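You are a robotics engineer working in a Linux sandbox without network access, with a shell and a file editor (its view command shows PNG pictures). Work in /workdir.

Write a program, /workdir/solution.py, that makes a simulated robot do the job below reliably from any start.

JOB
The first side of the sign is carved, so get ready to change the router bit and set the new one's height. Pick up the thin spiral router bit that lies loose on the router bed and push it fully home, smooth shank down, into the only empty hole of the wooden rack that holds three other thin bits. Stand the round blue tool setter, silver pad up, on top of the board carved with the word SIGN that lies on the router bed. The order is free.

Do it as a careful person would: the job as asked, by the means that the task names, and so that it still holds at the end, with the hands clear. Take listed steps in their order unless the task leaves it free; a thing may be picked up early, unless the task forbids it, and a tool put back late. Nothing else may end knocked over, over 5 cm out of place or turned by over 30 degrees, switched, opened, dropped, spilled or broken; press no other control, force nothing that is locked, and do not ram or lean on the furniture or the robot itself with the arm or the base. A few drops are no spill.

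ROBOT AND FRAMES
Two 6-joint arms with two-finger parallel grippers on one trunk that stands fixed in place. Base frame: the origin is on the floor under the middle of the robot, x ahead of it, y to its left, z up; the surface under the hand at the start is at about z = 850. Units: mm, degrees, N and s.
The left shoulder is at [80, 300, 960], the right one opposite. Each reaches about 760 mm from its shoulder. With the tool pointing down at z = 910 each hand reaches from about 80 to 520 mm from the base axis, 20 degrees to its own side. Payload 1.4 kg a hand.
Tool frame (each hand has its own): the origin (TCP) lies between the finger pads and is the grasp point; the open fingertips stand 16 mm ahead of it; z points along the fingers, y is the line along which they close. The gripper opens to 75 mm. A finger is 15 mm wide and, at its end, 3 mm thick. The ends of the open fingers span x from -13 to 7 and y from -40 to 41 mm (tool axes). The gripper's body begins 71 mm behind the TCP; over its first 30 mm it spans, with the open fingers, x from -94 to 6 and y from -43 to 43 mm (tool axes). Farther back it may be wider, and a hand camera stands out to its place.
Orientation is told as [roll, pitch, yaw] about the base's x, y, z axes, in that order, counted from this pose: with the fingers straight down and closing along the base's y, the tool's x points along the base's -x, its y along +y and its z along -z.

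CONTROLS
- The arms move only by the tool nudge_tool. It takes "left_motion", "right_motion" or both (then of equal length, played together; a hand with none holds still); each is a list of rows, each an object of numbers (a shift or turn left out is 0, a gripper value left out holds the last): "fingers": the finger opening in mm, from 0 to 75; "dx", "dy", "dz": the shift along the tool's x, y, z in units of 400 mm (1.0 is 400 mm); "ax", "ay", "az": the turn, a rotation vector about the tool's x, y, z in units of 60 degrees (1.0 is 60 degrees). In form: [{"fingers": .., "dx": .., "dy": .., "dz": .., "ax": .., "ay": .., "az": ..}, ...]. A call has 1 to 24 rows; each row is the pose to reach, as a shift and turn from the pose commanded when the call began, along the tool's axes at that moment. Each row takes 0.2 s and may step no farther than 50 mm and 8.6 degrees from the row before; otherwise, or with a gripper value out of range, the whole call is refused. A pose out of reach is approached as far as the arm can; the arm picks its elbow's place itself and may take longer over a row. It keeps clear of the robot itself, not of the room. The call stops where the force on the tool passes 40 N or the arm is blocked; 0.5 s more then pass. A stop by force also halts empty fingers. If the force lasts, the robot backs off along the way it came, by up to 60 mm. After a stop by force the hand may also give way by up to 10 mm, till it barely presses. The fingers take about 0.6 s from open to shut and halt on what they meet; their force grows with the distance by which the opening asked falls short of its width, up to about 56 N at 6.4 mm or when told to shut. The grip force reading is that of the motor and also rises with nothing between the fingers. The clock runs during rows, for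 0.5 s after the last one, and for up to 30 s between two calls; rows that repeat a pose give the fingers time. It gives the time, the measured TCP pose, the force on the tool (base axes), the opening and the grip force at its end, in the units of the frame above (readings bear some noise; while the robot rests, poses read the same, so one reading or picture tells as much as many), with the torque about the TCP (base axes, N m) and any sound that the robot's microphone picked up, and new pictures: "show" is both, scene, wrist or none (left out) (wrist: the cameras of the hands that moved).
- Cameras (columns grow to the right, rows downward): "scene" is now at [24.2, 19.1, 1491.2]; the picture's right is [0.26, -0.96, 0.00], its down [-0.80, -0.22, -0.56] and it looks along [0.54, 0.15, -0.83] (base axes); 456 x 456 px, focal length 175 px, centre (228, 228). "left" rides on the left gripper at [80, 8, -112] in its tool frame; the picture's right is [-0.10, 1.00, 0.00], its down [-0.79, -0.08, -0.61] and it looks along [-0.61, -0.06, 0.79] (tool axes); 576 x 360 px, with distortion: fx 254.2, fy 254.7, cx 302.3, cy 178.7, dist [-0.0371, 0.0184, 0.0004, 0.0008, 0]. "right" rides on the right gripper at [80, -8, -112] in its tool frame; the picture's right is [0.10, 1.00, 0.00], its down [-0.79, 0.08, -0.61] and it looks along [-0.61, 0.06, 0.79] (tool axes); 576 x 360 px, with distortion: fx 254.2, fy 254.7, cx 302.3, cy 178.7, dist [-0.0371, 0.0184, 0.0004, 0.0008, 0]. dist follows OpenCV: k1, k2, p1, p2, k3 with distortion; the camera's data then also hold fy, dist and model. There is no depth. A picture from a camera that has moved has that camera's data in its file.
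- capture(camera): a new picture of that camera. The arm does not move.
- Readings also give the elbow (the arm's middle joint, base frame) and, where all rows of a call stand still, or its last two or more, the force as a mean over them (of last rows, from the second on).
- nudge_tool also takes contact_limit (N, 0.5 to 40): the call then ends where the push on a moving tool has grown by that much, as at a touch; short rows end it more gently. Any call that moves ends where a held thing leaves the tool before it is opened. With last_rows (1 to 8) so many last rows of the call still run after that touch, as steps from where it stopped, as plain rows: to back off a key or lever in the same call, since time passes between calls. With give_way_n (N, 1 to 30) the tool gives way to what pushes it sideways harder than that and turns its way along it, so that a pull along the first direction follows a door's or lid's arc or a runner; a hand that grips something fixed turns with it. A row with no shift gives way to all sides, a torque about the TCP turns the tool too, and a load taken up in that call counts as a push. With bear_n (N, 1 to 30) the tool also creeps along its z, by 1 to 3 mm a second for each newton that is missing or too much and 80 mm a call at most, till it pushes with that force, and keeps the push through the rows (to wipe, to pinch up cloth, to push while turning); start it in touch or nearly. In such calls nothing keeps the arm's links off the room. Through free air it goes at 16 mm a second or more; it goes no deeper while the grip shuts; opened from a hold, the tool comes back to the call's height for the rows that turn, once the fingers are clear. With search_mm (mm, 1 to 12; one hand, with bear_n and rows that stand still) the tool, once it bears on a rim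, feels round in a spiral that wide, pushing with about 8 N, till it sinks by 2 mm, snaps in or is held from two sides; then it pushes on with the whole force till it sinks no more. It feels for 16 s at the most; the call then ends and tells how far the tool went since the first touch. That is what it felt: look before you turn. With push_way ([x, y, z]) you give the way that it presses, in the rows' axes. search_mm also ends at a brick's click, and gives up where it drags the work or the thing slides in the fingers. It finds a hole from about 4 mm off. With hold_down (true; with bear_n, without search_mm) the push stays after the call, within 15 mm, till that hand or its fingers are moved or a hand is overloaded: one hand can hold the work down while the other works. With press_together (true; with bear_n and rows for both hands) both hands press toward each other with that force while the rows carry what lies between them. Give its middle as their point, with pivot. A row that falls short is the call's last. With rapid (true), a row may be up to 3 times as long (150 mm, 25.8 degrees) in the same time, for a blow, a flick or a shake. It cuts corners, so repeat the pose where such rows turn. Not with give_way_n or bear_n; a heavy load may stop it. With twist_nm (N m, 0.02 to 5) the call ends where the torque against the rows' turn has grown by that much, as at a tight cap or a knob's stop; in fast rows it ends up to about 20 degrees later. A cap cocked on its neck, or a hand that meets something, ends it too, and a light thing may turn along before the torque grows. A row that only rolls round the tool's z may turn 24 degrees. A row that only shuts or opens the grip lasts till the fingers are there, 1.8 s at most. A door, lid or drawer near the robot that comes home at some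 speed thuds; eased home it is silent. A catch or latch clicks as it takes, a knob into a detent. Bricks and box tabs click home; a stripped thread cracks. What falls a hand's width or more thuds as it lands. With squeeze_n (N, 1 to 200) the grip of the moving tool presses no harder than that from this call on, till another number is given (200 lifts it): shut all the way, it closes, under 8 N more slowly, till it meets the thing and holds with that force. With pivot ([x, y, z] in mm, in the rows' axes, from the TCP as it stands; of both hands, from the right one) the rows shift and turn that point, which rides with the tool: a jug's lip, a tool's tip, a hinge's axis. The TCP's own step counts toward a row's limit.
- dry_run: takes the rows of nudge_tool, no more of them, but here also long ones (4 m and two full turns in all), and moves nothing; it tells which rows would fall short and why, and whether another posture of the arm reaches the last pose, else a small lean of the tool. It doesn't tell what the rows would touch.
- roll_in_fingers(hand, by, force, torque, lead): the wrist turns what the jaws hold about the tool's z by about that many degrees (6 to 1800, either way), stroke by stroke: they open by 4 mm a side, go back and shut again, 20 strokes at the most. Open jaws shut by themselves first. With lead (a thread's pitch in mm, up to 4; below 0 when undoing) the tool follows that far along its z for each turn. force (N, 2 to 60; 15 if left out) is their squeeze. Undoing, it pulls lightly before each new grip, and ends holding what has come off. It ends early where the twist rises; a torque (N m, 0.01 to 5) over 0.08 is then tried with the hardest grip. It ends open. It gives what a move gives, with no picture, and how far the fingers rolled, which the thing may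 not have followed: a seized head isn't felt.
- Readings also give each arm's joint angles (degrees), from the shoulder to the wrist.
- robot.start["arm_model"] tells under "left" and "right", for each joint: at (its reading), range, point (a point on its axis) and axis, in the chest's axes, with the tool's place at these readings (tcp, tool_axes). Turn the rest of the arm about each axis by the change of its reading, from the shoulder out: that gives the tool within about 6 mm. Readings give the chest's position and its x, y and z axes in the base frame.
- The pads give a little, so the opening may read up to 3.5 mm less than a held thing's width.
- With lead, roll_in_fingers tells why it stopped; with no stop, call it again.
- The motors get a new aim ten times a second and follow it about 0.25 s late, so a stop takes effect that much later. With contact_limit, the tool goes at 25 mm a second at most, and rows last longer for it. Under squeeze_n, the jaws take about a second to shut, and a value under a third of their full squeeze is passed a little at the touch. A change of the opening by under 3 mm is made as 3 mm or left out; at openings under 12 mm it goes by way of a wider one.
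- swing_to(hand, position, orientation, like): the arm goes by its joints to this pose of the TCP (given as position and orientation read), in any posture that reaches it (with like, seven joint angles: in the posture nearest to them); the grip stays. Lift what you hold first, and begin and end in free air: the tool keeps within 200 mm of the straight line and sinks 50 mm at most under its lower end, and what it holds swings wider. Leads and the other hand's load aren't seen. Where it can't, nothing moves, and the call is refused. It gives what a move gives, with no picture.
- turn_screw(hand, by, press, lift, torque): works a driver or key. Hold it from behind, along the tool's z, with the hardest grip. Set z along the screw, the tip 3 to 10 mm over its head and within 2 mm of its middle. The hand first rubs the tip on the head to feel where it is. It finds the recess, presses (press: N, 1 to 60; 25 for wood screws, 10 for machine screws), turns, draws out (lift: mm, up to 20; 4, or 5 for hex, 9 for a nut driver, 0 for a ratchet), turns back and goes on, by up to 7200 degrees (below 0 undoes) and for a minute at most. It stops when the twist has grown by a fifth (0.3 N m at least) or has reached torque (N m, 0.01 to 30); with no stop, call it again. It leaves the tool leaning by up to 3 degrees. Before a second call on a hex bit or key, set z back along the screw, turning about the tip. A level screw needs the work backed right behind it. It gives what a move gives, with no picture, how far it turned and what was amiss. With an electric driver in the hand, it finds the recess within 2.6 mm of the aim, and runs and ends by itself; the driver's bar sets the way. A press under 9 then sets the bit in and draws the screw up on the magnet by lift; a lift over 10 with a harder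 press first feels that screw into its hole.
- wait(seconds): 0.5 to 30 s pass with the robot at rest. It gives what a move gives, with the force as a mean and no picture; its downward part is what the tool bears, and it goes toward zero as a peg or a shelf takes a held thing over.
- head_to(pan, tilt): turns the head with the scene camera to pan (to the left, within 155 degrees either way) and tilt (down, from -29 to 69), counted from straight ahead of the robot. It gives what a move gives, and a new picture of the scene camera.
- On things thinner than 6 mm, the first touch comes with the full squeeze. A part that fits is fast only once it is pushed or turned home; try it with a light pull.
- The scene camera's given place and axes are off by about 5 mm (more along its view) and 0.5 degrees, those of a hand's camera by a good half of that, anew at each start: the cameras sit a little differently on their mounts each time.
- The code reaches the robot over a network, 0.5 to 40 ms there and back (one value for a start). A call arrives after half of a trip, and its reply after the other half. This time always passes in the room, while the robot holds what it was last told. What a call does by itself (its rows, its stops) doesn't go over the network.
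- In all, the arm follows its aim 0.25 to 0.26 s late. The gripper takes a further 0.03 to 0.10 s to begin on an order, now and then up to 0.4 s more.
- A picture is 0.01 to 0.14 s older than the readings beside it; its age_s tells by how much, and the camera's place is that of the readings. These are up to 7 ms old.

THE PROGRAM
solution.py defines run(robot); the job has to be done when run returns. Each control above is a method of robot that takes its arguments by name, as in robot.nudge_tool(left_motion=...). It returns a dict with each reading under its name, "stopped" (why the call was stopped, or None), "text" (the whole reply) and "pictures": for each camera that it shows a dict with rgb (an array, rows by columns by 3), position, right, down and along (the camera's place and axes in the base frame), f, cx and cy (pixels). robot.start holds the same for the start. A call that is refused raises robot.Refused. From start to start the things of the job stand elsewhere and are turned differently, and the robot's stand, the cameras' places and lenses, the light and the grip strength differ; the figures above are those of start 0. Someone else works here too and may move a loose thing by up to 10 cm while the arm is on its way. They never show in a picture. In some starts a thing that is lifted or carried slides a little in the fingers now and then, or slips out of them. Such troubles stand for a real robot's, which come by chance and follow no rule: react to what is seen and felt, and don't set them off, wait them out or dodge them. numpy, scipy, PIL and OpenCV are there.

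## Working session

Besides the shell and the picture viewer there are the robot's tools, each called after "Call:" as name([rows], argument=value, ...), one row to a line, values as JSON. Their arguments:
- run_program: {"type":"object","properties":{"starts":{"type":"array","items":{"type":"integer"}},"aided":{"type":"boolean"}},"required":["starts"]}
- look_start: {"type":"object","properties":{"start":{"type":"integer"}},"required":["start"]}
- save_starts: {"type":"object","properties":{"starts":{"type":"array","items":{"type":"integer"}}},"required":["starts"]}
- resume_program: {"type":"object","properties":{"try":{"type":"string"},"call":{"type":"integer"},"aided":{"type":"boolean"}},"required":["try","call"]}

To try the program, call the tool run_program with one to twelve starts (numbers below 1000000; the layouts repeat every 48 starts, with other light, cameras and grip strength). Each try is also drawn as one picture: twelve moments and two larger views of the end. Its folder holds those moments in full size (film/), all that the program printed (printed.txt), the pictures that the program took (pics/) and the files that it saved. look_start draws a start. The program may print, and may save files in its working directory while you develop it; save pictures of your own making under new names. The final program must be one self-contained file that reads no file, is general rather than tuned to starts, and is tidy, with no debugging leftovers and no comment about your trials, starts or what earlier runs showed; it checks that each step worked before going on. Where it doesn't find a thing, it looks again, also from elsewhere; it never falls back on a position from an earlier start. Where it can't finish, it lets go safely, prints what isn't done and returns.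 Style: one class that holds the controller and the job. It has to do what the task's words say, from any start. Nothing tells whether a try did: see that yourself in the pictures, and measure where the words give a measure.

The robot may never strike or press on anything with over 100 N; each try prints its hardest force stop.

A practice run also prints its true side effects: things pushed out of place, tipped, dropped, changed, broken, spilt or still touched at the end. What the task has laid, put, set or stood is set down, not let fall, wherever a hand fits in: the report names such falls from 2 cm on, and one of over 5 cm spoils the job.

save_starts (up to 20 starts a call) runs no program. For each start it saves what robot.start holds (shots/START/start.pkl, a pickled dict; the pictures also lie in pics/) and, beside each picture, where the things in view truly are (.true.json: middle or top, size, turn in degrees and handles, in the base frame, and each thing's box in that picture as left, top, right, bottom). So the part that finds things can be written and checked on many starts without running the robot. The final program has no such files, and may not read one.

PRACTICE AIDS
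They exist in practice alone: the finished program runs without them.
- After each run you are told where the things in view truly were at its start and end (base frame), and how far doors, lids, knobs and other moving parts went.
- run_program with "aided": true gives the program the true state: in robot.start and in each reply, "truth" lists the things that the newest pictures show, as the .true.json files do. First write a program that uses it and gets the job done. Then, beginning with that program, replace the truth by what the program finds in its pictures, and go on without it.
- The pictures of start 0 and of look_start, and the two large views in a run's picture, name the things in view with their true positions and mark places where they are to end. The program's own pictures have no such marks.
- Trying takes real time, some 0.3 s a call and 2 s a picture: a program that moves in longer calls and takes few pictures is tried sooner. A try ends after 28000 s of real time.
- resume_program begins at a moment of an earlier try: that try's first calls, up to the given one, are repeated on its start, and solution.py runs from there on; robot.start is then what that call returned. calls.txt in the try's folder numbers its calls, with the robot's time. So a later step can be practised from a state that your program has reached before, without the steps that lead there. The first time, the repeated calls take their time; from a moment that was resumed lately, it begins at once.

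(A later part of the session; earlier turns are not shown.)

View /workdir/v/a.png

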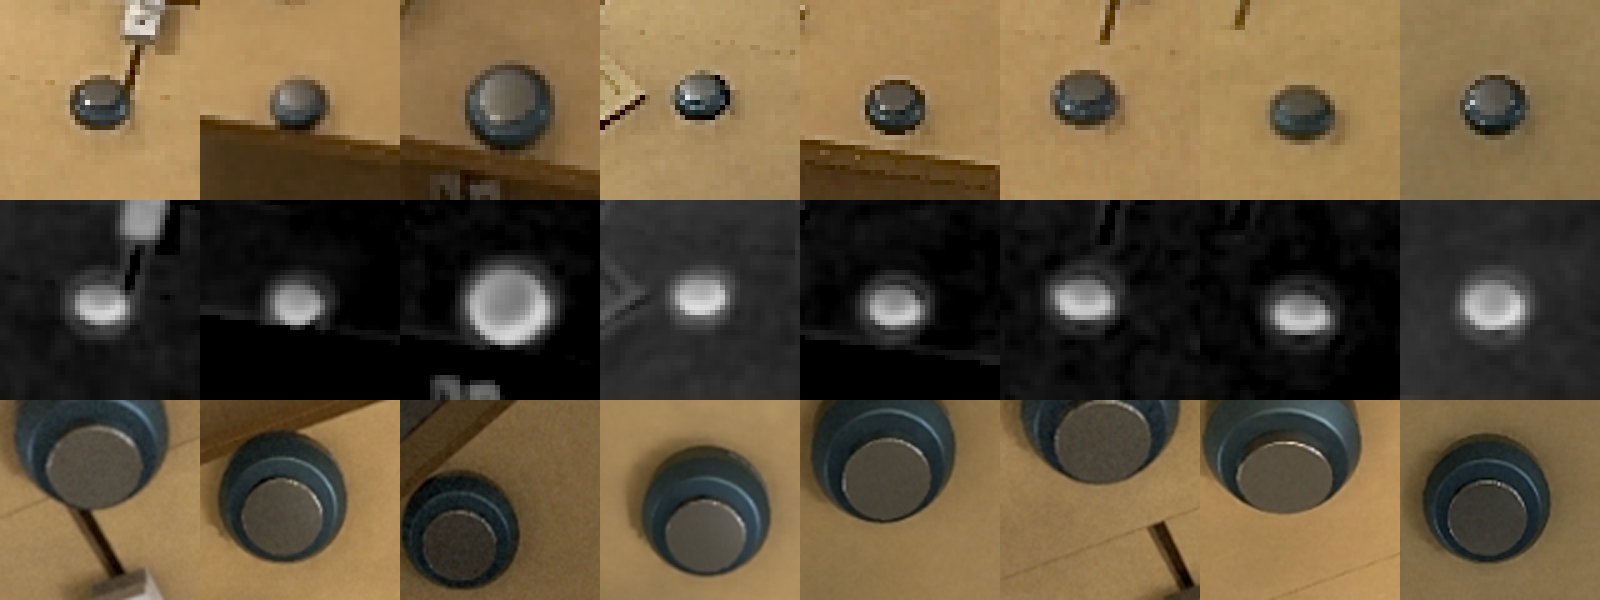

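```bash
cd /workdir && ls && cat src/a_vision.py
```

```text
cam.py
core.py
crop.py
dev.py
e1.py
e2.py
e3.py
e4.py
e5.py
e6.py
e7.py
e8.py
kin.py
last.sh
lib.py
log.txt
mk.sh
mk2.sh
mont.py
motion.py
pics
runs
shots
solution.py
src
start0
t1.py
t10.py
t11.py
t12.py
t2.py
t3.py
t4.py
t5.py
t6.py
t7.py
t8.py
t9.py
tab.py
up.py
v
vis.py
vis_old.py
"""Racks the loose router bit and stands the tool setter on the carved sign.

The left hand moves the setter. The right hand pinches the bit near its cutting end and swings it upright against the
bed's front edge, so that the hand's camera sees both the shank's end and the hole while the bit is lowered.
"""
import cv2
import numpy as np
from scipy.optimize import least_squares
from scipy.spatial.transform import Rotation
from scipy.special import ndtr

UP = np.array([0.0, 0.0, 1.0])
BED = 850.0
RACK = np.array([122.0, 40.0, 20.0])
SLOTS = np.array([-42.0, -14.0, 14.0, 42.0])
BIT_OUT = 22.0
BIT_LENGTH, BIT_RADIUS = 38.0, 1.6
HOLE_DEPTH, HOLE_RADIUS = 16.0, 2.0
SIGN = np.array([221.0, 192.0, 12.0])
SETTER_RINGS = np.array([[27.0, 0.0], [27.0, 8.0], [22.0, 16.0]])

TOOL_DOWN = np.diag([-1.0, 1.0, -1.0])
JOINTS = [0, 1, 3, 4, 5, 6]
JOINT_MARGIN = np.array([5.0, 5.0, 19.0, 4.0, 5.0, 5.0])
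FINGERTIP = np.array([5.6, 0.0, 16.0])
CAMERA = np.array([80.0, 0.0, -112.0])
SIGHT = np.array([-0.29, 0.0, 0.957])
CLEAR_HEIGHT = BED + 90.0
PICK_LEAN, PINCH_AT = 38.0, 9.0


def unit(v):
    return np.asarray(v, float) / np.linalg.norm(v)


def turn(vector):
    """Rotation matrix of a rotation vector in degrees."""
    return Rotation.from_rotvec(np.array(vector, float), degrees=True).as_matrix()


def turn_of(matrix):
    return Rotation.from_matrix(matrix).as_rotvec(degrees=True)


def blur(image, sigma):
    return cv2.GaussianBlur(image, (0, 0), sigma)


def make_view(picture):
    """A picture freed of distortion, with its lens K, axes R and place t."""
    K = np.array([[picture["f"], 0, picture["cx"]], [0, picture.get("fy", picture["f"]), picture["cy"]], [0, 0, 1.0]])
    rgb = np.asarray(picture["rgb"], np.float32)
    if "dist" in picture:
        maps = cv2.initUndistortRectifyMap(K, np.array(picture["dist"], float), None, K, rgb.shape[1::-1], cv2.CV_32FC1)
        rgb = cv2.remap(rgb, *maps, cv2.INTER_CUBIC, borderMode=cv2.BORDER_REPLICATE).clip(0, 255)
    R = Rotation.from_matrix(np.array([picture["right"], picture["down"], picture["along"]], float).T).as_matrix()
    soft = blur(rgb, 1.0)
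    chroma = soft[..., 0] - soft[..., 2]
    hue = (soft[..., 1] - soft[..., 2]) / np.maximum(chroma, 1)
    wood = (chroma > 0.3 * soft[..., 0]) & (chroma > 25) & (hue > 0.35) & (hue < 0.85)
    return dict(rgb=rgb, K=K, R=R, t=np.array(picture["position"], float), hue=hue, wood=wood, hidden=np.zeros_like(wood))


def project(view, points):
    p = (np.asarray(points, float) - view["t"]) @ view["R"] @ view["K"].T
    return p[..., :2] / np.maximum(p[..., 2:], 1e-3)


def rays(view, pixels):
    pixels = np.asarray(pixels, float)
    return np.concatenate([pixels, np.ones_like(pixels[..., :1])], -1) @ np.linalg.inv(view["K"]).T @ view["R"].T


def on_level(view, pixels, z):
    d = rays(view, pixels)
    return view["t"] + d * (z - view["t"][2]) / np.minimum(d[..., 2:], -1e-3)


def plan(view, image, z, centre, half, step, yaw=0.0):
    """The image as seen from above on the level z, and the place of each of its cells."""
    k = np.arange(-half, half + step / 2, step)
    grid = np.stack([*np.meshgrid(k, k), np.zeros((len(k), len(k)))], -1) @ turn(UP * yaw).T + [centre[0], centre[1], z]
    uv = project(view, grid).astype(np.float32)
    return cv2.remap(image.astype(np.float32), uv, None, cv2.INTER_LINEAR), grid


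def find_boards(view, size, tint, centre, half, seen=0.6):
    """Boards of this size whose wood is yellower (tint 1) or redder (tint -1) than all round them.

    Gives (contrast, middle of the top, yaw of the long side), the clearest first."""
    if view["wood"].sum() < 500:
        return []
    step, rim = max(2.0, size[1] / 25), 14.0
    weight = cv2.erode((view["wood"] & ~view["hidden"]).astype(np.float32), np.ones((3, 3)))
    value = np.clip(tint * (view["hue"] - np.median(view["hue"][view["wood"]])), -0.1, 0.1) * weight
    layers = np.dstack([value, weight])
    found = []
    for yaw in range(0, 180, 5):
        top, grid = plan(view, layers, BED + 0.75 * size[2], centre, half + size[0] / 2 + 2 * rim, step, yaw)

        def box(length, width, x, y):
            mean = cv2.blur(top, (int(length / step) | 1, int(width / step) | 1))
            mean = np.roll(mean, (-round(y / step), -round(x / step)), (0, 1))
            return mean[..., 0] / np.maximum(mean[..., 1], 0.05), mean[..., 1]

        inside, share = box(size[0], size[1], 0, 0)
        sides = [box(rim, size[1], s * (size[0] + rim + 8) / 2, 0) for s in (-1, 1)]
        sides += [box(size[0], rim, 0, s * (size[1] + rim + 8) / 2) for s in (-1, 1)]
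        steps = np.array([np.where(part > 0.25, inside - outside, 0.0) for outside, part in sides])
        score = (steps.min(0) + steps.mean(0)) / 2 * np.clip((share - seen) / 0.1, 0, 1)
        score[np.linalg.norm(grid[..., :2] - centre[:2], axis=-1) > half] = 0
        peaks = (score == cv2.dilate(score, np.ones((9, 9)))) & (score > 0.008)
        found += [(float(s), np.array([p[0], p[1], BED + size[2]]), float(yaw)) for s, p in zip(score[peaks], grid[peaks])]
    boards = []
    for board in sorted(found, key=lambda b: -b[0]):
        if all(np.linalg.norm(board[1] - other[1]) > 0.6 * size[0] for other in boards):
            boards.append(board)
    return boards


def darkness(view, size=13):
    """How much darker than the wood round them thin things are, from 0 to 1."""
    level = view["rgb"][..., 0] + view["rgb"][..., 1]
    shape = cv2.getStructuringElement(cv2.MORPH_ELLIPSE, (size, size))
    ground = blur(cv2.morphologyEx(blur(level, 1.0), cv2.MORPH_CLOSE, shape), 1.0)
    return 1 - level / np.maximum(ground, 20)


def segment_distance(points, a, b):
    along = np.clip((points - a) @ (b - a) / max((b - a) @ (b - a), 1e-9), 0, 1)
    return np.linalg.norm(points - a - along[:, None] * (b - a), axis=1)


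def explain(columns, values):
    """What is left of the values after the best mix of the columns, and that mix."""
    A = np.array(columns).T
    mix = np.linalg.solve(A.T @ A + 1e-3 * np.eye(A.shape[1]), A.T @ values)
    return values - A @ mix, mix


def fit_rack(view, middle, axes, filled=None, rough=True):
    """Fits the rack's outline, bits and holes to the picture.

    middle and axes are a guess of the top's middle and the rack's axes; filled tells which holes hold a bit, if that
    is known. Gives the fitted pose, how dark each hole is and how much of a bit stands in each."""
    rgb, K, hidden = view["rgb"], view["K"], view["hidden"]
    dark = darkness(view)
    chroma = rgb[..., 0] - rgb[..., 2]
    usable = ~hidden & (cv2.erode(cv2.morphologyEx(view["wood"].astype(np.uint8), cv2.MORPH_CLOSE, np.ones((9, 9))), np.ones((3, 3))) > 0)
    if usable.sum() < 2000:
        return None
    tint = (rgb[..., 1] - rgb[..., 2] - np.median(view["hue"][usable]) * chroma) / np.median(chroma[usable])
    a, b, h = RACK[0] / 2, RACK[1] / 2, RACK[2]
    ring = np.array([[a, b, 0], [-a, b, 0], [-a, -b, 0], [a, -b, 0]])
    faces = [ring] + [np.array([p, p - h * UP, q - h * UP, q]) for p, q in zip(ring, np.roll(ring, -1, 0))]
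    slots = np.outer(SLOTS, [1, 0, 0])
    pose = lambda x: (middle + x[:3], turn(x[3:]) @ axes)

    def pixels_near(x, outlines, width, mask):
        origin, R = pose(x)
        canvas = np.zeros(mask.shape, np.uint8)
        for outline in outlines:
            line = np.round(project(view, origin + outline @ R.T)).clip(-2000, 2000).astype(np.int32)
            cv2.polylines(canvas, [line], True, 1, int(width))
        v, u = np.nonzero((canvas > 0) & mask)
        return np.column_stack([u, v]).astype(float), (v, u)

    def face_columns(x, uv, shown, sigma):
        origin, R = pose(x)
        ramp = (uv - uv.mean(0)) / 100
        columns = [np.ones(len(uv)), ramp[:, 0], ramp[:, 1]]
        for face in shown:
            quad = project(view, origin + face @ R.T)
            edge = np.roll(quad, -1, 0) - quad
            normal = np.column_stack([edge[:, 1], -edge[:, 0]]) / (np.linalg.norm(edge, axis=1)[:, None] + 1e-9)
            c = ndtr((uv @ normal.T - (quad * normal).sum(1)) / sigma)
            cover = np.maximum(c[:, 0] + c[:, 2] - 1, 0) * np.maximum(c[:, 1] + c[:, 3] - 1, 0)
            columns += [cover] + ([cover * ramp[:, 0], cover * ramp[:, 1]] if face is ring else [])
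        return columns

    def bit_columns(x, uv, sigma, filled):
        origin, R = pose(x)
        eye, d = (view["t"] - origin) @ R, rays(view, uv) @ R
        flat = eye[:2] - d[:, :2] * eye[2] / np.minimum(d[:, 2:], -1e-3)
        soft = sigma * np.linalg.norm(eye) / K[0, 0]
        cover = lambda r, radius: ndtr((radius - r) / soft) - ndtr((-radius - r) / soft)
        columns = [np.ones(len(uv))]
        for slot, has_bit in zip(slots[:, :2], filled):
            at = lambda w: eye[:2] + (slot - eye[:2]) * eye[2] / (eye[2] - w)
            lower = cover(np.linalg.norm(flat - slot, axis=1), HOLE_RADIUS)
            columns.append(lower)
            for w in (7, 14, 20) if has_bit else ():
                upper = np.maximum(cover(segment_distance(flat, slot, at(w)), 1.5), lower)
                columns.append(upper - lower)
                lower = upper
        return columns

    x = np.zeros(6)
    stages = [(5.0, False), (2.5, False)] * rough + [(2.0, True), (1.1, True), (1.1, True)]
    holds = [True] * 4 if filled is None else filled
    for sigma, with_bits in stages:
        origin, R = pose(x)
        eye = (view["t"] - origin) @ R
        shown = [f for f in faces if np.cross(f[1] - f[0], f[2] - f[1]) @ (eye - f[0]) > 0]
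        extra = np.sqrt(max(sigma ** 2 - 1.0, 0.2))
        share = np.maximum(blur(usable.astype(np.float32), extra), 1e-3)
        edge_uv, edge_at = pixels_near(x, shown, 4 * sigma + 6, usable)
        stems = [np.array([s, s + UP * BIT_OUT * has_bit]) for s, has_bit in zip(slots, holds)]
        stem_uv, stem_at = pixels_near(x, stems, 4 * sigma + 10, ~hidden)
        if len(edge_uv) < 300 or len(stem_uv) < 60:
            return None
        thin = max(1, int(sigma))
        edge_uv, edge_value = edge_uv[::thin], (blur(tint * usable, extra) / share)[edge_at][::thin]
        stem_value = blur(dark, extra)[stem_at]

        def misfit(x):
            parts = [explain(face_columns(x, edge_uv, shown, sigma), edge_value)[0] / 0.03, x[3:5] / 3.0, x[2:3] / 6.0]
            if with_bits:
                parts.append(explain(bit_columns(x, stem_uv, sigma, holds), stem_value)[0] / 0.12)
            else:
                parts += [x[3:5] / 0.7, x[2:3] / 2.0]
            return np.concatenate(parts)

        x = least_squares(lambda y: misfit(y - 100), x + 100, diff_step=2e-4, max_nfev=12, xtol=1e-4).x - 100
        if with_bits:
            probe_uv, probe_at = pixels_near(x, [np.array([s, s + UP * BIT_OUT]) for s in slots], 14, ~hidden)
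            if len(probe_uv) < 60:
                return None
            mix = explain(bit_columns(x, probe_uv, sigma, [True] * 4), blur(dark, extra)[probe_at])[1][1:].reshape(4, 4)
            if filled is None:
                holds = list(mix[:, 1:3].mean(1) > 0.2)
    origin, R = pose(x)
    left, contrast = explain(face_columns(x, edge_uv, shown, sigma), edge_value)
    return dict(middle=origin, axes=R, holes=mix[:, 0], stems=mix[:, 1:3].mean(1), contrast=-contrast[3], misfit=float(np.std(left)))
```

```bash
cd /workdir && cat src/b_vision.py src/c_arm.py
```

```text
def find_fingertip(view, guess):
    """How well the wedge of the shut fingers matches near this pixel, and the pixel of its tip."""
    v, u = np.mgrid[-9:32, -24:25]
    wedge = ndtr((np.interp(v, [0, 26, 32], [3.0, 10.5, 14.0]) - np.abs(u)) / 0.9) * ndtr(v / 0.9)
    u0, v0 = np.round(guess).astype(int) - [24 + 16, 9 + 16]
    light = view["rgb"][v0:v0 + 73, u0:u0 + 81, 0]
    match = cv2.matchTemplate(np.ascontiguousarray(light), -wedge.astype(np.float32), cv2.TM_CCOEFF_NORMED)
    _, score, _, at = cv2.minMaxLoc(cv2.resize(match, None, fx=5, fy=5, interpolation=cv2.INTER_CUBIC))
    return score, (np.array(at) - 2) / 5 + [u0 + 24, v0 + 9]


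def hand_mask(shape, tip, slope, opening):
    """The part of a hand camera's picture that the gripper covers; slope is that of the line along which it closes."""
    w = opening
    finger = np.array([[0.88 * w - 4, -3], [0.93 * w + 6, -3], [1.05 * w + 15, 24], [1.6 * w + 74, 96], [1.8 * w + 86, 122],
                       [1.8 * w + 86, 260], [0.8 * w - 4, 260]])
    body = np.array([[-125, 116], [125, 116], [190, 160], [190, 260], [-190, 260], [-190, 160]], float)
    mask = np.zeros(shape, np.uint8)
    for part, rise in ((finger, 0.9 * w * slope), (finger * [-1, 1], -0.9 * w * slope), (body, 0)):
        cv2.fillPoly(mask, [np.round(part + tip + [0, rise]).astype(np.int32)], 1)
    return mask > 0


def find_front_edge(view, z, centre, half):
    """Where the bed's light top meets its darker front face: a point of that edge and the heading across it."""
    layers = np.dstack([np.log(view["rgb"][..., 0] + view["rgb"][..., 1] + 10), view["wood"] & ~view["hidden"]])
    step = max(1.0, half / 80)
    best = (0.15, None)
    for yaw in np.arange(-15, 15.1, 1.0):
        top, grid = plan(view, layers, z, centre, half, step, yaw)
        good = cv2.erode((top[..., 1] > 0.99).astype(np.uint8), np.ones((1, 7)))[:, 2:-2]
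        rise = np.clip(top[:, 4:, 0] - top[:, :-4, 0], -0.2, 1.0) * good
        score = blur(rise.sum(0)[None] / np.maximum(good.sum(0), 0.4 * len(top)), 1.0)[0]
        i = int(np.argmax(score))
        if score[i] > best[0]:
            best = (score[i], (grid[len(grid) // 2, i + 2], float(yaw)))
    return best[1]


def find_setters(view, by_size):
    """Blue discs of the setter's shape with a grey middle, the bluest first: the middles of their feet.

    With by_size their height is taken from how large they look, else they are taken to stand on the bed."""
    soft = blur(view["rgb"], 0.8)
    blue = (soft[..., 2] - soft[..., 0]) / (soft[..., 2] + soft[..., 0] + 10)
    size = 7 if by_size else 3
    solid = cv2.morphologyEx(((blue > -0.14) & ~view["hidden"]).astype(np.uint8), cv2.MORPH_OPEN,
                             cv2.getStructuringElement(cv2.MORPH_ELLIPSE, (size, size)))
    count, labels, stats, centres = cv2.connectedComponentsWithStats(solid)
    ways = np.array([level(a)[:2] for a in range(0, 360, 15)])
    shape = np.array([level(a) * radius + UP * z for a in range(0, 360, 10) for radius, z in SETTER_RINGS])
    found = []
    for i in range(1, count):
        if not (150 if by_size else 20) <= stats[i, 4] <= 16000 or rays(view, centres[i])[2] > -0.1:
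            continue
        blob = (labels == i).astype(np.uint8)
        rim = cv2.dilate(blob, np.ones((9, 9))) > cv2.dilate(blob, np.ones((5, 5)))
        tint = np.percentile(blue[blob > 0], 85)
        if tint < (0.08 if by_size else -0.03) or view["wood"][rim].mean() < 0.6:
            continue
        outline = (np.argwhere(blob)[:, ::-1] @ ways.T).max(0) + 0.5
        guess = on_level(view, centres[i], BED + 10) - 10 * UP
        misfit = lambda p: np.r_[(project(view, p + shape) @ ways.T).max(0) - outline, (p[2] - BED) * (0.02 if by_size else 5)]
        foot = least_squares(misfit, guess, loss="soft_l1").x
        width = stats[i, 2]
        inner = np.percentile(blue[cv2.circle(np.zeros_like(blob), np.round(project(view, foot + 20 * UP)).astype(int).tolist(),
                                              max(1, width // 10), 1, -1) > 0].tolist() or [1], 50)
        if np.abs(misfit(foot)).mean() < 0.9 + 0.02 * width and abs(foot[2] - BED) < 40 and (inner < tint - 0.05 or not by_size):
            found.append((tint, foot))
    return [foot for _, foot in sorted(found, key=lambda f: -f[0])]


def steel(view, size):
    """Like darkness, but also high where a thin thing glints."""
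    chroma = blur(view["rgb"][..., 0] - view["rgb"][..., 2], 0.6)
    shape = cv2.getStructuringElement(cv2.MORPH_ELLIPSE, (size, size))
    ground = blur(cv2.morphologyEx(blur(chroma, 1.0), cv2.MORPH_CLOSE, shape), 1.0)
    return np.maximum(darkness(view, size), 0.9 - chroma / np.maximum(ground, 10))


def find_bits(view, z):
    """Thin steel rods of the bit's size that lie alone on the level z, the clearest first: (one end, other end)."""
    mark = blur(steel(view, 15), 0.7)
    count, labels, stats, _ = cv2.connectedComponentsWithStats(((mark > 0.2) & ~view["hidden"]).astype(np.uint8))
    found = []
    for i in range(1, count):
        if not 20 <= stats[i, 4] <= 1200:
            continue
        blob = (labels == i).astype(np.uint8)
        strength = np.percentile(mark[blob > 0], 85)
        pixels = np.argwhere((blob > 0) & (mark > 0.5 * strength))[:, ::-1]
        rim = cv2.dilate(blob, np.ones((11, 11))) > cv2.dilate(blob, np.ones((7, 7)))
        if len(pixels) < 15 or rim[[0, -1]].any() or rim[:, [0, -1]].any() or (view["wood"] & ~view["hidden"])[rim].mean() < 0.7:
            continue
        middle = pixels.mean(0)
        axes = np.linalg.svd(pixels - middle, full_matrices=False)[2]
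        along, width = (pixels - middle) @ axes[0], 3.5 * ((pixels - middle) @ axes[1]).std()
        sight = unit(rays(view, middle))
        expected = 2 * BIT_RADIUS * view["K"][0, 0] * max(-sight[2], 0.05) / (view["t"][2] - z)
        trim = 0.5 * expected * np.hypot(*sight[:2]) * abs(axes[0, 1]) - 0.3
        ends = on_level(view, middle + np.outer([along.min() + trim, along.max() - trim], axes[0]), z + BIT_RADIUS)
        length = np.linalg.norm(ends[1] - ends[0])
        clear = strength * np.exp(-((length - BIT_LENGTH) * -sight[2] / 11) ** 2)
        if clear > 0.25 and 24 < length < 58 and width < 1.25 * expected + 2.2 and sight[2] < -0.2:
            found.append((clear, ends))
    return [ends for _, ends in sorted(found, key=lambda f: -f[0])]


def roughness(view, a, b):
    """How much a rod's look changes along it between these pixels: flutes are rough, a shank is smooth."""
    way = unit(b - a)
    along, across = np.meshgrid(np.arange(0, np.linalg.norm(b - a), 0.5), np.arange(-3, 3.1, 0.5))
    uv = (a + along[..., None] * way + across[..., None] * [way[1], -way[0]]).astype(np.float32)
    strip = cv2.remap(view["rgb"].sum(2), uv, None, cv2.INTER_CUBIC)
    smooth = lambda sigma: cv2.GaussianBlur(strip, (0, 0), sigmaX=sigma, sigmaY=0.8)
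    return float(np.std(smooth(1.0) - smooth(5.0)))


def trace_rod(view, root, way, spread, slant):
    """Follows a dark rod from a pixel in about this direction: the pixel of its far end, or None."""
    dark = blur(steel(view, 17), 0.7)
    steps, side = np.arange(4, 85.0), np.array([-way[1], way[0]])
    best = (1.0, None)
    for start in np.arange(-spread, spread + 0.1, 1.0):
        for slope in np.arange(-slant, slant + 0.01, 0.025):
            line = root + np.outer(steps, way) + np.outer(start + slope * steps, side)
            beside = lambda by: cv2.remap(dark, (line + by * side).astype(np.float32)[None], None, cv2.INTER_LINEAR)[0]
            ridge = beside(0) - np.minimum(beside(-6), beside(6))
            total = np.cumsum(np.minimum(ridge, 0.25) + 0.1 * ridge - 0.17)
            end = int(np.argmax(total))
            if total[end] > best[0]:
                best = (total[end], line[end])
    return best[1]


def fit_tip(view, tip, root, hole=None):
    """The pixels of the middle of the held bit's lower end and of the hole before it, to a part of a pixel.

    Also gives the direction of the bit in the picture and how dark the bit and the hole are."""
    z = view["t"][2] + 165 * unit(rays(view, tip))[2]
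    flat = lambda pixels: on_level(view, pixels, z)[..., :2]
    back = unit(root - tip)
    marks = np.array([tip, tip + 16 * back] + ([] if hole is None else [hole]))
    low, high = np.floor(marks.min(0) - 10).astype(int), np.ceil(marks.max(0) + 11).astype(int)
    if (low < 0).any() or (high > view["hue"].shape[::-1]).any():
        return None
    patch = view["rgb"][low[1]:high[1], low[0]:high[0], :2].sum(2)
    uv = np.stack(np.meshgrid(np.arange(low[0], high[0]), np.arange(low[1], high[1])), -1).reshape(-1, 2).astype(float)
    used = segment_distance(uv, tip, tip + 12 * back) < 7.5
    if hole is not None:
        used |= np.linalg.norm(uv - hole, axis=1) < 7.5
    fine = flat(np.stack(np.meshgrid(*[np.arange(3 * a, 3 * b) / 3 - 1 / 3 for a, b in zip(low, high)]), -1).reshape(-1, 2))
    values = patch.ravel()[used] / np.percentile(patch, 75)
    ramp = (uv[used] - tip) / 10

    def fit(x):
        soften = lambda cover: blur(cover.reshape(3 * len(patch), -1), 3 * abs(x[3]))[1::3, 1::3].ravel()[used]
        way = unit(back + x[2] * np.array([back[1], -back[0]]) / 20)
        rod = ndtr((BIT_RADIUS + x[4] - segment_distance(fine, flat(tip + x[:2]), flat(tip + x[:2] + 40 * way))) / 0.15)
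        columns = [np.ones(len(values)), ramp[:, 0], ramp[:, 1], -soften(rod)]
        columns += [columns[3] * (ramp @ back)]
        if hole is not None:
            columns.append(-soften((1 - rod) * ndtr((HOLE_RADIUS + x[4] - np.linalg.norm(fine - flat(hole + x[5:]), axis=1)) / 0.15)))
        return (*explain(columns, values), way)

    x0 = np.array([0, 0, 0, 1.0, 0] + [0, 0] * (hole is not None))
    weights = np.array([0.005, 0.005, 0.01, 0.05, 0.2, 0.005, 0.005])[:len(x0)]
    x = least_squares(lambda y: np.r_[fit(y - 100)[0], weights * (y - 100 - x0)], x0 + 100, diff_step=2e-4, max_nfev=20).x - 100
    left, mix, way = fit(x)
    return dict(tip=tip + x[:2], way=way, bit_dark=mix[3], hole=None if hole is None else hole + x[5:],
                hole_dark=mix[-1], misfit=float(np.std(left)))


def tool_axes(heading, lean, roll=0.0):
    """The tool leaning toward a heading, with its camera behind and below (roll 0) or on top (roll 180)."""
    return Rotation.from_euler("ZYZ", [heading, -lean, roll], degrees=True).as_matrix() @ TOOL_DOWN


def level(heading):
    return np.array([np.cos(np.radians(heading)), np.sin(np.radians(heading)), 0.0])


def heading_of(v):
    return float(np.degrees(np.arctan2(v[1], v[0])))


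def arm_model(start, hand):
    m, chest = start["arm_model"][hand], np.array(start["chest position"], float)
    pick = lambda key: np.array(m[key], float)[JOINTS]
    return dict(at=pick("at"), low=pick("range")[:, 0] + JOINT_MARGIN, high=pick("range")[:, 1] - JOINT_MARGIN.clip(0, 5),
                point=pick("point") + chest, axis=np.array([unit(a) for a in pick("axis")]), tcp=np.array(m["tcp"]) + chest,
                R=Rotation.from_matrix(np.array(m["tool_axes"]).T).as_matrix())


def forward(arm, q):
    """Place and axes of the tool at these joint angles, and its Jacobian."""
    R, t, points, axes = np.eye(3), np.zeros(3), [], []
    for point, axis, r in zip(arm["point"], arm["axis"], turn(arm["axis"] * (q - arm["at"])[:, None])):
        points.append(R @ point + t)
        axes.append(R @ axis)
        t, R = t + R @ (point - r @ point), R @ r
    p = R @ arm["tcp"] + t
    return p, R @ arm["R"], np.vstack([np.cross(axes, p - np.array(points)).T, 200 * np.array(axes).T])


def inverse(arm, p, R, q=None):
    """Joint angles that bring the tool to this pose, or None."""
    q = np.array(arm["at"] if q is None else q, float)
    for _ in range(40):
        at, axes, J = forward(arm, q)
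        error = np.r_[p - at, 200 * np.radians(turn_of(R @ axes.T))]
        if np.linalg.norm(error) < 0.2:
            return q
        step = np.degrees(np.linalg.solve(J.T @ J + 100 * np.eye(6), J.T @ error))
        q = np.clip(q + step * min(1, 25 / np.abs(step).max()), arm["low"], arm["high"])
    return None
```

```bash
cd /workdir && cat motion.py dev.py e7.py e8.py
```

```text
TOOL_DOWN = np.diag([-1.0, 1.0, -1.0])
JOINTS = [0, 1, 3, 4, 5, 6]
JOINT_MARGIN = np.array([5.0, 5.0, 19.0, 4.0, 5.0, 5.0])
FINGERTIP = np.array([5.6, 0.0, 16.0])


def tool_axes(heading, lean, roll=0.0):
    """The tool leaning toward a heading, with its camera behind and below (roll 0) or on top (roll 180)."""
    return Rotation.from_euler("ZYZ", [heading, -lean, roll], degrees=True).as_matrix() @ TOOL_DOWN


def level(heading):
    return np.array([np.cos(np.radians(heading)), np.sin(np.radians(heading)), 0.0])


def heading_of(v):
    return float(np.degrees(np.arctan2(v[1], v[0])))


def arm_model(start, hand):
    m, chest = start["arm_model"][hand], np.array(start["chest position"], float)
    pick = lambda key: np.array(m[key], float)[JOINTS]
    return dict(at=pick("at"), low=pick("range")[:, 0] + JOINT_MARGIN, high=pick("range")[:, 1] - JOINT_MARGIN.clip(0, 5),
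                point=pick("point") + chest, axis=np.array([unit(a) for a in pick("axis")]), tcp=np.array(m["tcp"]) + chest,
                R=Rotation.from_matrix(np.array(m["tool_axes"]).T).as_matrix())


def forward(arm, q):
    """Place and axes of the tool at these joint angles, and its Jacobian."""
    R, t, points, axes = np.eye(3), np.zeros(3), [], []
    for point, axis, r in zip(arm["point"], arm["axis"], turn(arm["axis"] * (q - arm["at"])[:, None])):
        points.append(R @ point + t)
        axes.append(R @ axis)
        t, R = t + R @ (point - r @ point), R @ r
    p = R @ arm["tcp"] + t
    return p, R @ arm["R"], np.vstack([np.cross(axes, p - np.array(points)).T, 200 * np.array(axes).T])


def inverse(arm, p, R, q=None):
    """Joint angles that bring the tool to this pose, or None."""
    q = np.array(arm["at"] if q is None else q, float)
    for _ in range(40):
        at, axes, J = forward(arm, q)
        error = np.r_[p - at, 200 * np.radians(turn_of(R @ axes.T))]
        if np.linalg.norm(error) < 0.2:
            return q
        step = np.degrees(np.linalg.solve(J.T @ J + 100 * np.eye(6), J.T @ error))
        q = np.clip(q + step * min(1, 25 / np.abs(step).max()), arm["low"], arm["high"])
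    return None


class Trouble(Exception):
    pass


class Base:
    def __init__(self, robot):
        self.robot, self.now = robot, robot.start
        self.arms = {hand: arm_model(robot.start, hand) for hand in ("left", "right")}

    def pose(self, hand):
        R = Rotation.from_euler("xyz", self.now[hand + "_orientation"], degrees=True).as_matrix() @ TOOL_DOWN
        return np.array(self.now[hand + "_position"], float), R

    def point(self, hand, offset=FINGERTIP):
        p, R = self.pose(hand)
        return p + R @ offset

    def joints(self, hand):
        return np.array(self.now[hand + "_joint angles"], float)[JOINTS]

    def follow(self, hand, poses, fingers=None, **options):
        """Takes the tool through poses that lie a row apart; tells whether it got through without a stop."""
        p0, R0 = self.pose(hand)
        for first in range(0, len(poses), 24):
            rows = []
            for p, R in poses[first:first + 24]:
                values = np.r_[R0.T @ (p - p0) / 400, turn_of(R0.T @ R) / 60]
                rows.append(dict(zip(("dx", "dy", "dz", "ax", "ay", "az"), map(float, values))))
                if fingers is not None:
                    rows[-1]["fingers"] = float(fingers)
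            self.now = self.robot.nudge_tool(**{hand + "_motion": rows}, **options)
            if self.now["stopped"]:
                return False
            p0, R0 = p, R
        return True

    def shift(self, hand, by, rotate=(0, 0, 0), about=FINGERTIP, pace=30.0, **options):
        """Moves a point of the tool in a straight line and turns the tool about it."""
        p, R = self.pose(hand)
        by, rotate = np.array(by, float), np.array(rotate, float)
        count = int(max(1, np.ceil(np.linalg.norm(by) / pace), np.ceil(np.linalg.norm(rotate) / min(6, pace))))
        poses = []
        for part in np.arange(1, count + 1) / count:
            axes = turn(rotate * part) @ R
            poses.append((p + R @ about + by * part - axes @ about, axes))
        return self.follow(hand, poses, **options)

    def steer(self, hand, place, R, about=FINGERTIP, **options):
        return self.shift(hand, place - self.point(hand, about), turn_of(R @ self.pose(hand)[1].T), about, **options)

    def reach(self, hand, place, R, about=FINGERTIP):
        return inverse(self.arms[hand], place - R @ about, R)

    def travel(self, hand, place, R, about=FINGERTIP, **options):
        """Goes by the joints, on an arch where the direct way would dip, then takes up what is left."""
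        arm, q0, q1 = self.arms[hand], self.joints(hand), self.reach(hand, place, R, about)
        if q1 is None:
            raise Trouble("a place is out of the %s hand's reach" % hand)
        parts = np.linspace(0, 1, 121)
        way = [forward(arm, q0 + (q1 - q0) * s)[:2] for s in parts]
        (p0, R0), (m0, M0) = self.pose(hand), way[0]
        way = [(p + (p0 - m0) * (1 - s), turn(turn_of(R0 @ M0.T) * (1 - s)) @ axes) for s, (p, axes) in zip(parts, way)]
        poses, last = [], way[0]
        for here, ahead in zip(way[1:], way[2:] + [None]):
            if ahead is None or np.linalg.norm(ahead[0] - last[0]) > 32 or np.linalg.norm(turn_of(ahead[1] @ last[1].T)) > 7.5:
                poses.append(here)
                last = here
        return self.follow(hand, poses, **options) and self.steer(hand, place, R, about)

    def grip(self, hand, opening, **options):
        self.follow(hand, [self.pose(hand)] * 4, fingers=opening, **options)
        return self.now[hand + "_grip_width"]

import pickle, time, builtins
_f=open('log.txt','w')
np.set_printoptions(precision=1,suppress=True,linewidth=220)
def log(*a):
    _f.write(' '.join(map(str,a))+'\n'); _f.flush()
def thing(o,name):
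    for t in o.get('truth') or []:
        if t['name']==name: return t
def rep(c,tag,h='right'):
    o=c.now; t=thing(o,'spiral router bit'); k=thing(o,'bit rack')
    log(tag,'ft',c.point(h),np.array(o[h+'_orientation']),'w',o[h+'_grip_width'],'F',np.array(o[h+'_wrist_force']),'bit',t and (*map(int,t['centre']),t['tilt'],int(t['foot_top_z'][0])),'rack',k and (*map(int,k['centre'][:2]),int(k['yaw'])),(o['stopped'] or '')[:40])
def snap(c,cam,name):
    o=c.robot.capture(camera=cam); pic=o['pictures'][cam]
    pickle.dump(dict(name=name,cam=cam,pic=pic,truth=o.get('truth'),now={k:v for k,v in c.now.items() if k not in('pictures','truth')}),open(f'{name}.pkl','wb')); cv2.imwrite(f'{name}.png',pic['rgb'][...,::-1])
    return o
def run(robot):
    if 'arm_model' not in robot.start: robot.start['arm_model']=pickle.load(open('/workdir/shots/3/start.pkl','rb'))['arm_model']
    c=Base(robot); h='right'; c.now=robot.wait(seconds=.5)
    c.shift(h,[0,0,40]); R=tool_axes(0,0)
    c.travel(h,np.array([300,-200,900.]),R); rep(c,'over')
    c.steer(h,np.array([236,-200,880.]),R); c.steer(h,np.array([236,-200,854.]),R,pace=5); c.steer(h,np.array([236,-200,854.]),R); rep(c,'before')
    c.grip(h,0,squeeze_n=15); rep(c,f"eased {c.now['right_finger_force']}")
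    for i in range(13):
        c.shift(h,[4,0,.3*(855-c.point(h)[2])],pace=2); rep(c,'push')
        if i in (8,12): snap(c,h,f'p2{i:02}')
    for i in range(5):
        c.shift(h,[0,0,.3*(856-c.point(h)[2])],[0,-5,0],pace=2); rep(c,'pitch')
    snap(c,h,'p3')
    c.grip(h,0,squeeze_n=200); rep(c,f"firm {c.now['right_finger_force']}"); snap(c,h,'p31')
    c.shift(h,[-25,0,0],pace=3); rep(c,'back')
    c.shift(h,[0,0,70]); rep(c,'up'); snap(c,h,'p4')
    c.travel(h,np.array([430,-278,925.]),tool_axes(0,25)); rep(c,'over'); snap(c,h,'p5')
def run(robot):
    if 'arm_model' not in robot.start: robot.start['arm_model']=pickle.load(open('/workdir/shots/3/start.pkl','rb'))['arm_model']
    np.set_printoptions(precision=2)
    c=Base(robot); h='right'; c.now=robot.wait(seconds=.5); root=np.array([303.,145]); N=[0]
    def look():
        N[0]+=1; return make_view(snap(c,h,f'q{N[0]:02}')['pictures'][h])
    v=look(); T=fit_tip(v,trace_bit(v,root)[0],root); p,R=c.pose(h)
    tipt=R.T@(v['t']+166*unit(rays(v,T['tip']))-p); log('tipt',tipt,tipt-FINGERTIP)
    def rack(v,k,rough=False):
        m=hand_mask(v,0).astype(np.uint8); cv2.line(m,tuple(map(int,root)),tuple(map(int,T['tip'])),1,14)
        return fit_rack(v,k['middle'],k['axes'],m>0,filled=[True,True,True,False],rough=rough)
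    k=rack(v,dict(middle=np.array([430,-320,870.]),axes=turn(UP*90)),True); H=k['middle']+42*k['axes'][:,0]; top=H[2]
    R=tool_axes(0,22)
    c.steer(h,H+[0,0,14],R,tipt); c.steer(h,H+[0,0,12],R,tipt)
    v=look(); k=rack(v,k); up=k['axes'][:,2]; P=c.point(h,tipt)
    n=unit(np.cross(rays(v,T['tip']),rays(v,T['tip']+T['way']*40))); log('lean',np.degrees(n@up),'up',up)
    R=turn(-np.degrees(np.cross(n,up))*(n@up))@c.pose(h)[1] if False else turn(np.cross(n,up-n*(n@up))*0+np.degrees(np.cross(up-n*(n@up),up)))@c.pose(h)[1]
    H=k['middle']+42*k['axes'][:,0]; top=H[2]; c.steer(h,H+[0,0,9],R,tipt); rep(c,'level')
    for peck in range(14):
        for i in range(8):
            d=np.r_[H[:2],top+5]-c.point(h,tipt)
            if d[2]>-1 and np.linalg.norm(d[:2])<1: break
            c.shift(h,np.r_[.7*d[:2],np.clip(d[2]*.8,-3,0)],pace=1.5)
        v=look(); k=rack(v,k); hp=project(v,k['middle']+42*k['axes'][:,0]); F=fit_tip(v,T['tip'],root,hp)
        P=c.point(h,tipt); fix=turn(np.degrees(np.cross(k['axes'][:,2],UP)))
        a,b=fix@unit(rays(v,F['tip'])),fix@unit(rays(v,F['hole'])); e=b*(166*a[2]-(P[2]-top))/b[2]-166*a; H=P+e
        log(peck,'tip',F['tip'],'hole',F['hole'],'model',hp,f"dark {F['bit_dark']:.2f} {F['hole_dark']:.2f}",'e',e,'up',k['axes'][:,2],'zfit',round(k['middle'][2],1))
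        over=0; L=[]
        for i in range(20):
            P=c.point(h,tipt); d=H-P
            c.shift(h,np.r_[.7*d[:2]*(d[2]<-.4),-1.2],pace=.6); Q=c.point(h,tipt); L.append(Q-H)
            over=0 if P[2]-Q[2]>.35 else over+1
            if (over>=3 and d[2]>-2) or Q[2]<top-4 and peck: break
        log('   ',*L)
        v=look(); k=rack(v,k); hp=project(v,k['middle']+42*k['axes'][:,0])
        o=on_level(v,np.array([T['tip'],hp]),Q[2]); rep(c,f'touch miss {(o[0]-o[1])[:2]} z {Q[2]:.2f}')
        if thing(c.now,'spiral router bit')['foot_top_z'][0]<869:
            for j in range(10): c.shift(h,[0,0,-2],pace=1); rep(c,'  in')
            look(); break
        top=Q[2]+.1
        c.shift(h,[0,0,20],pace=7)
```

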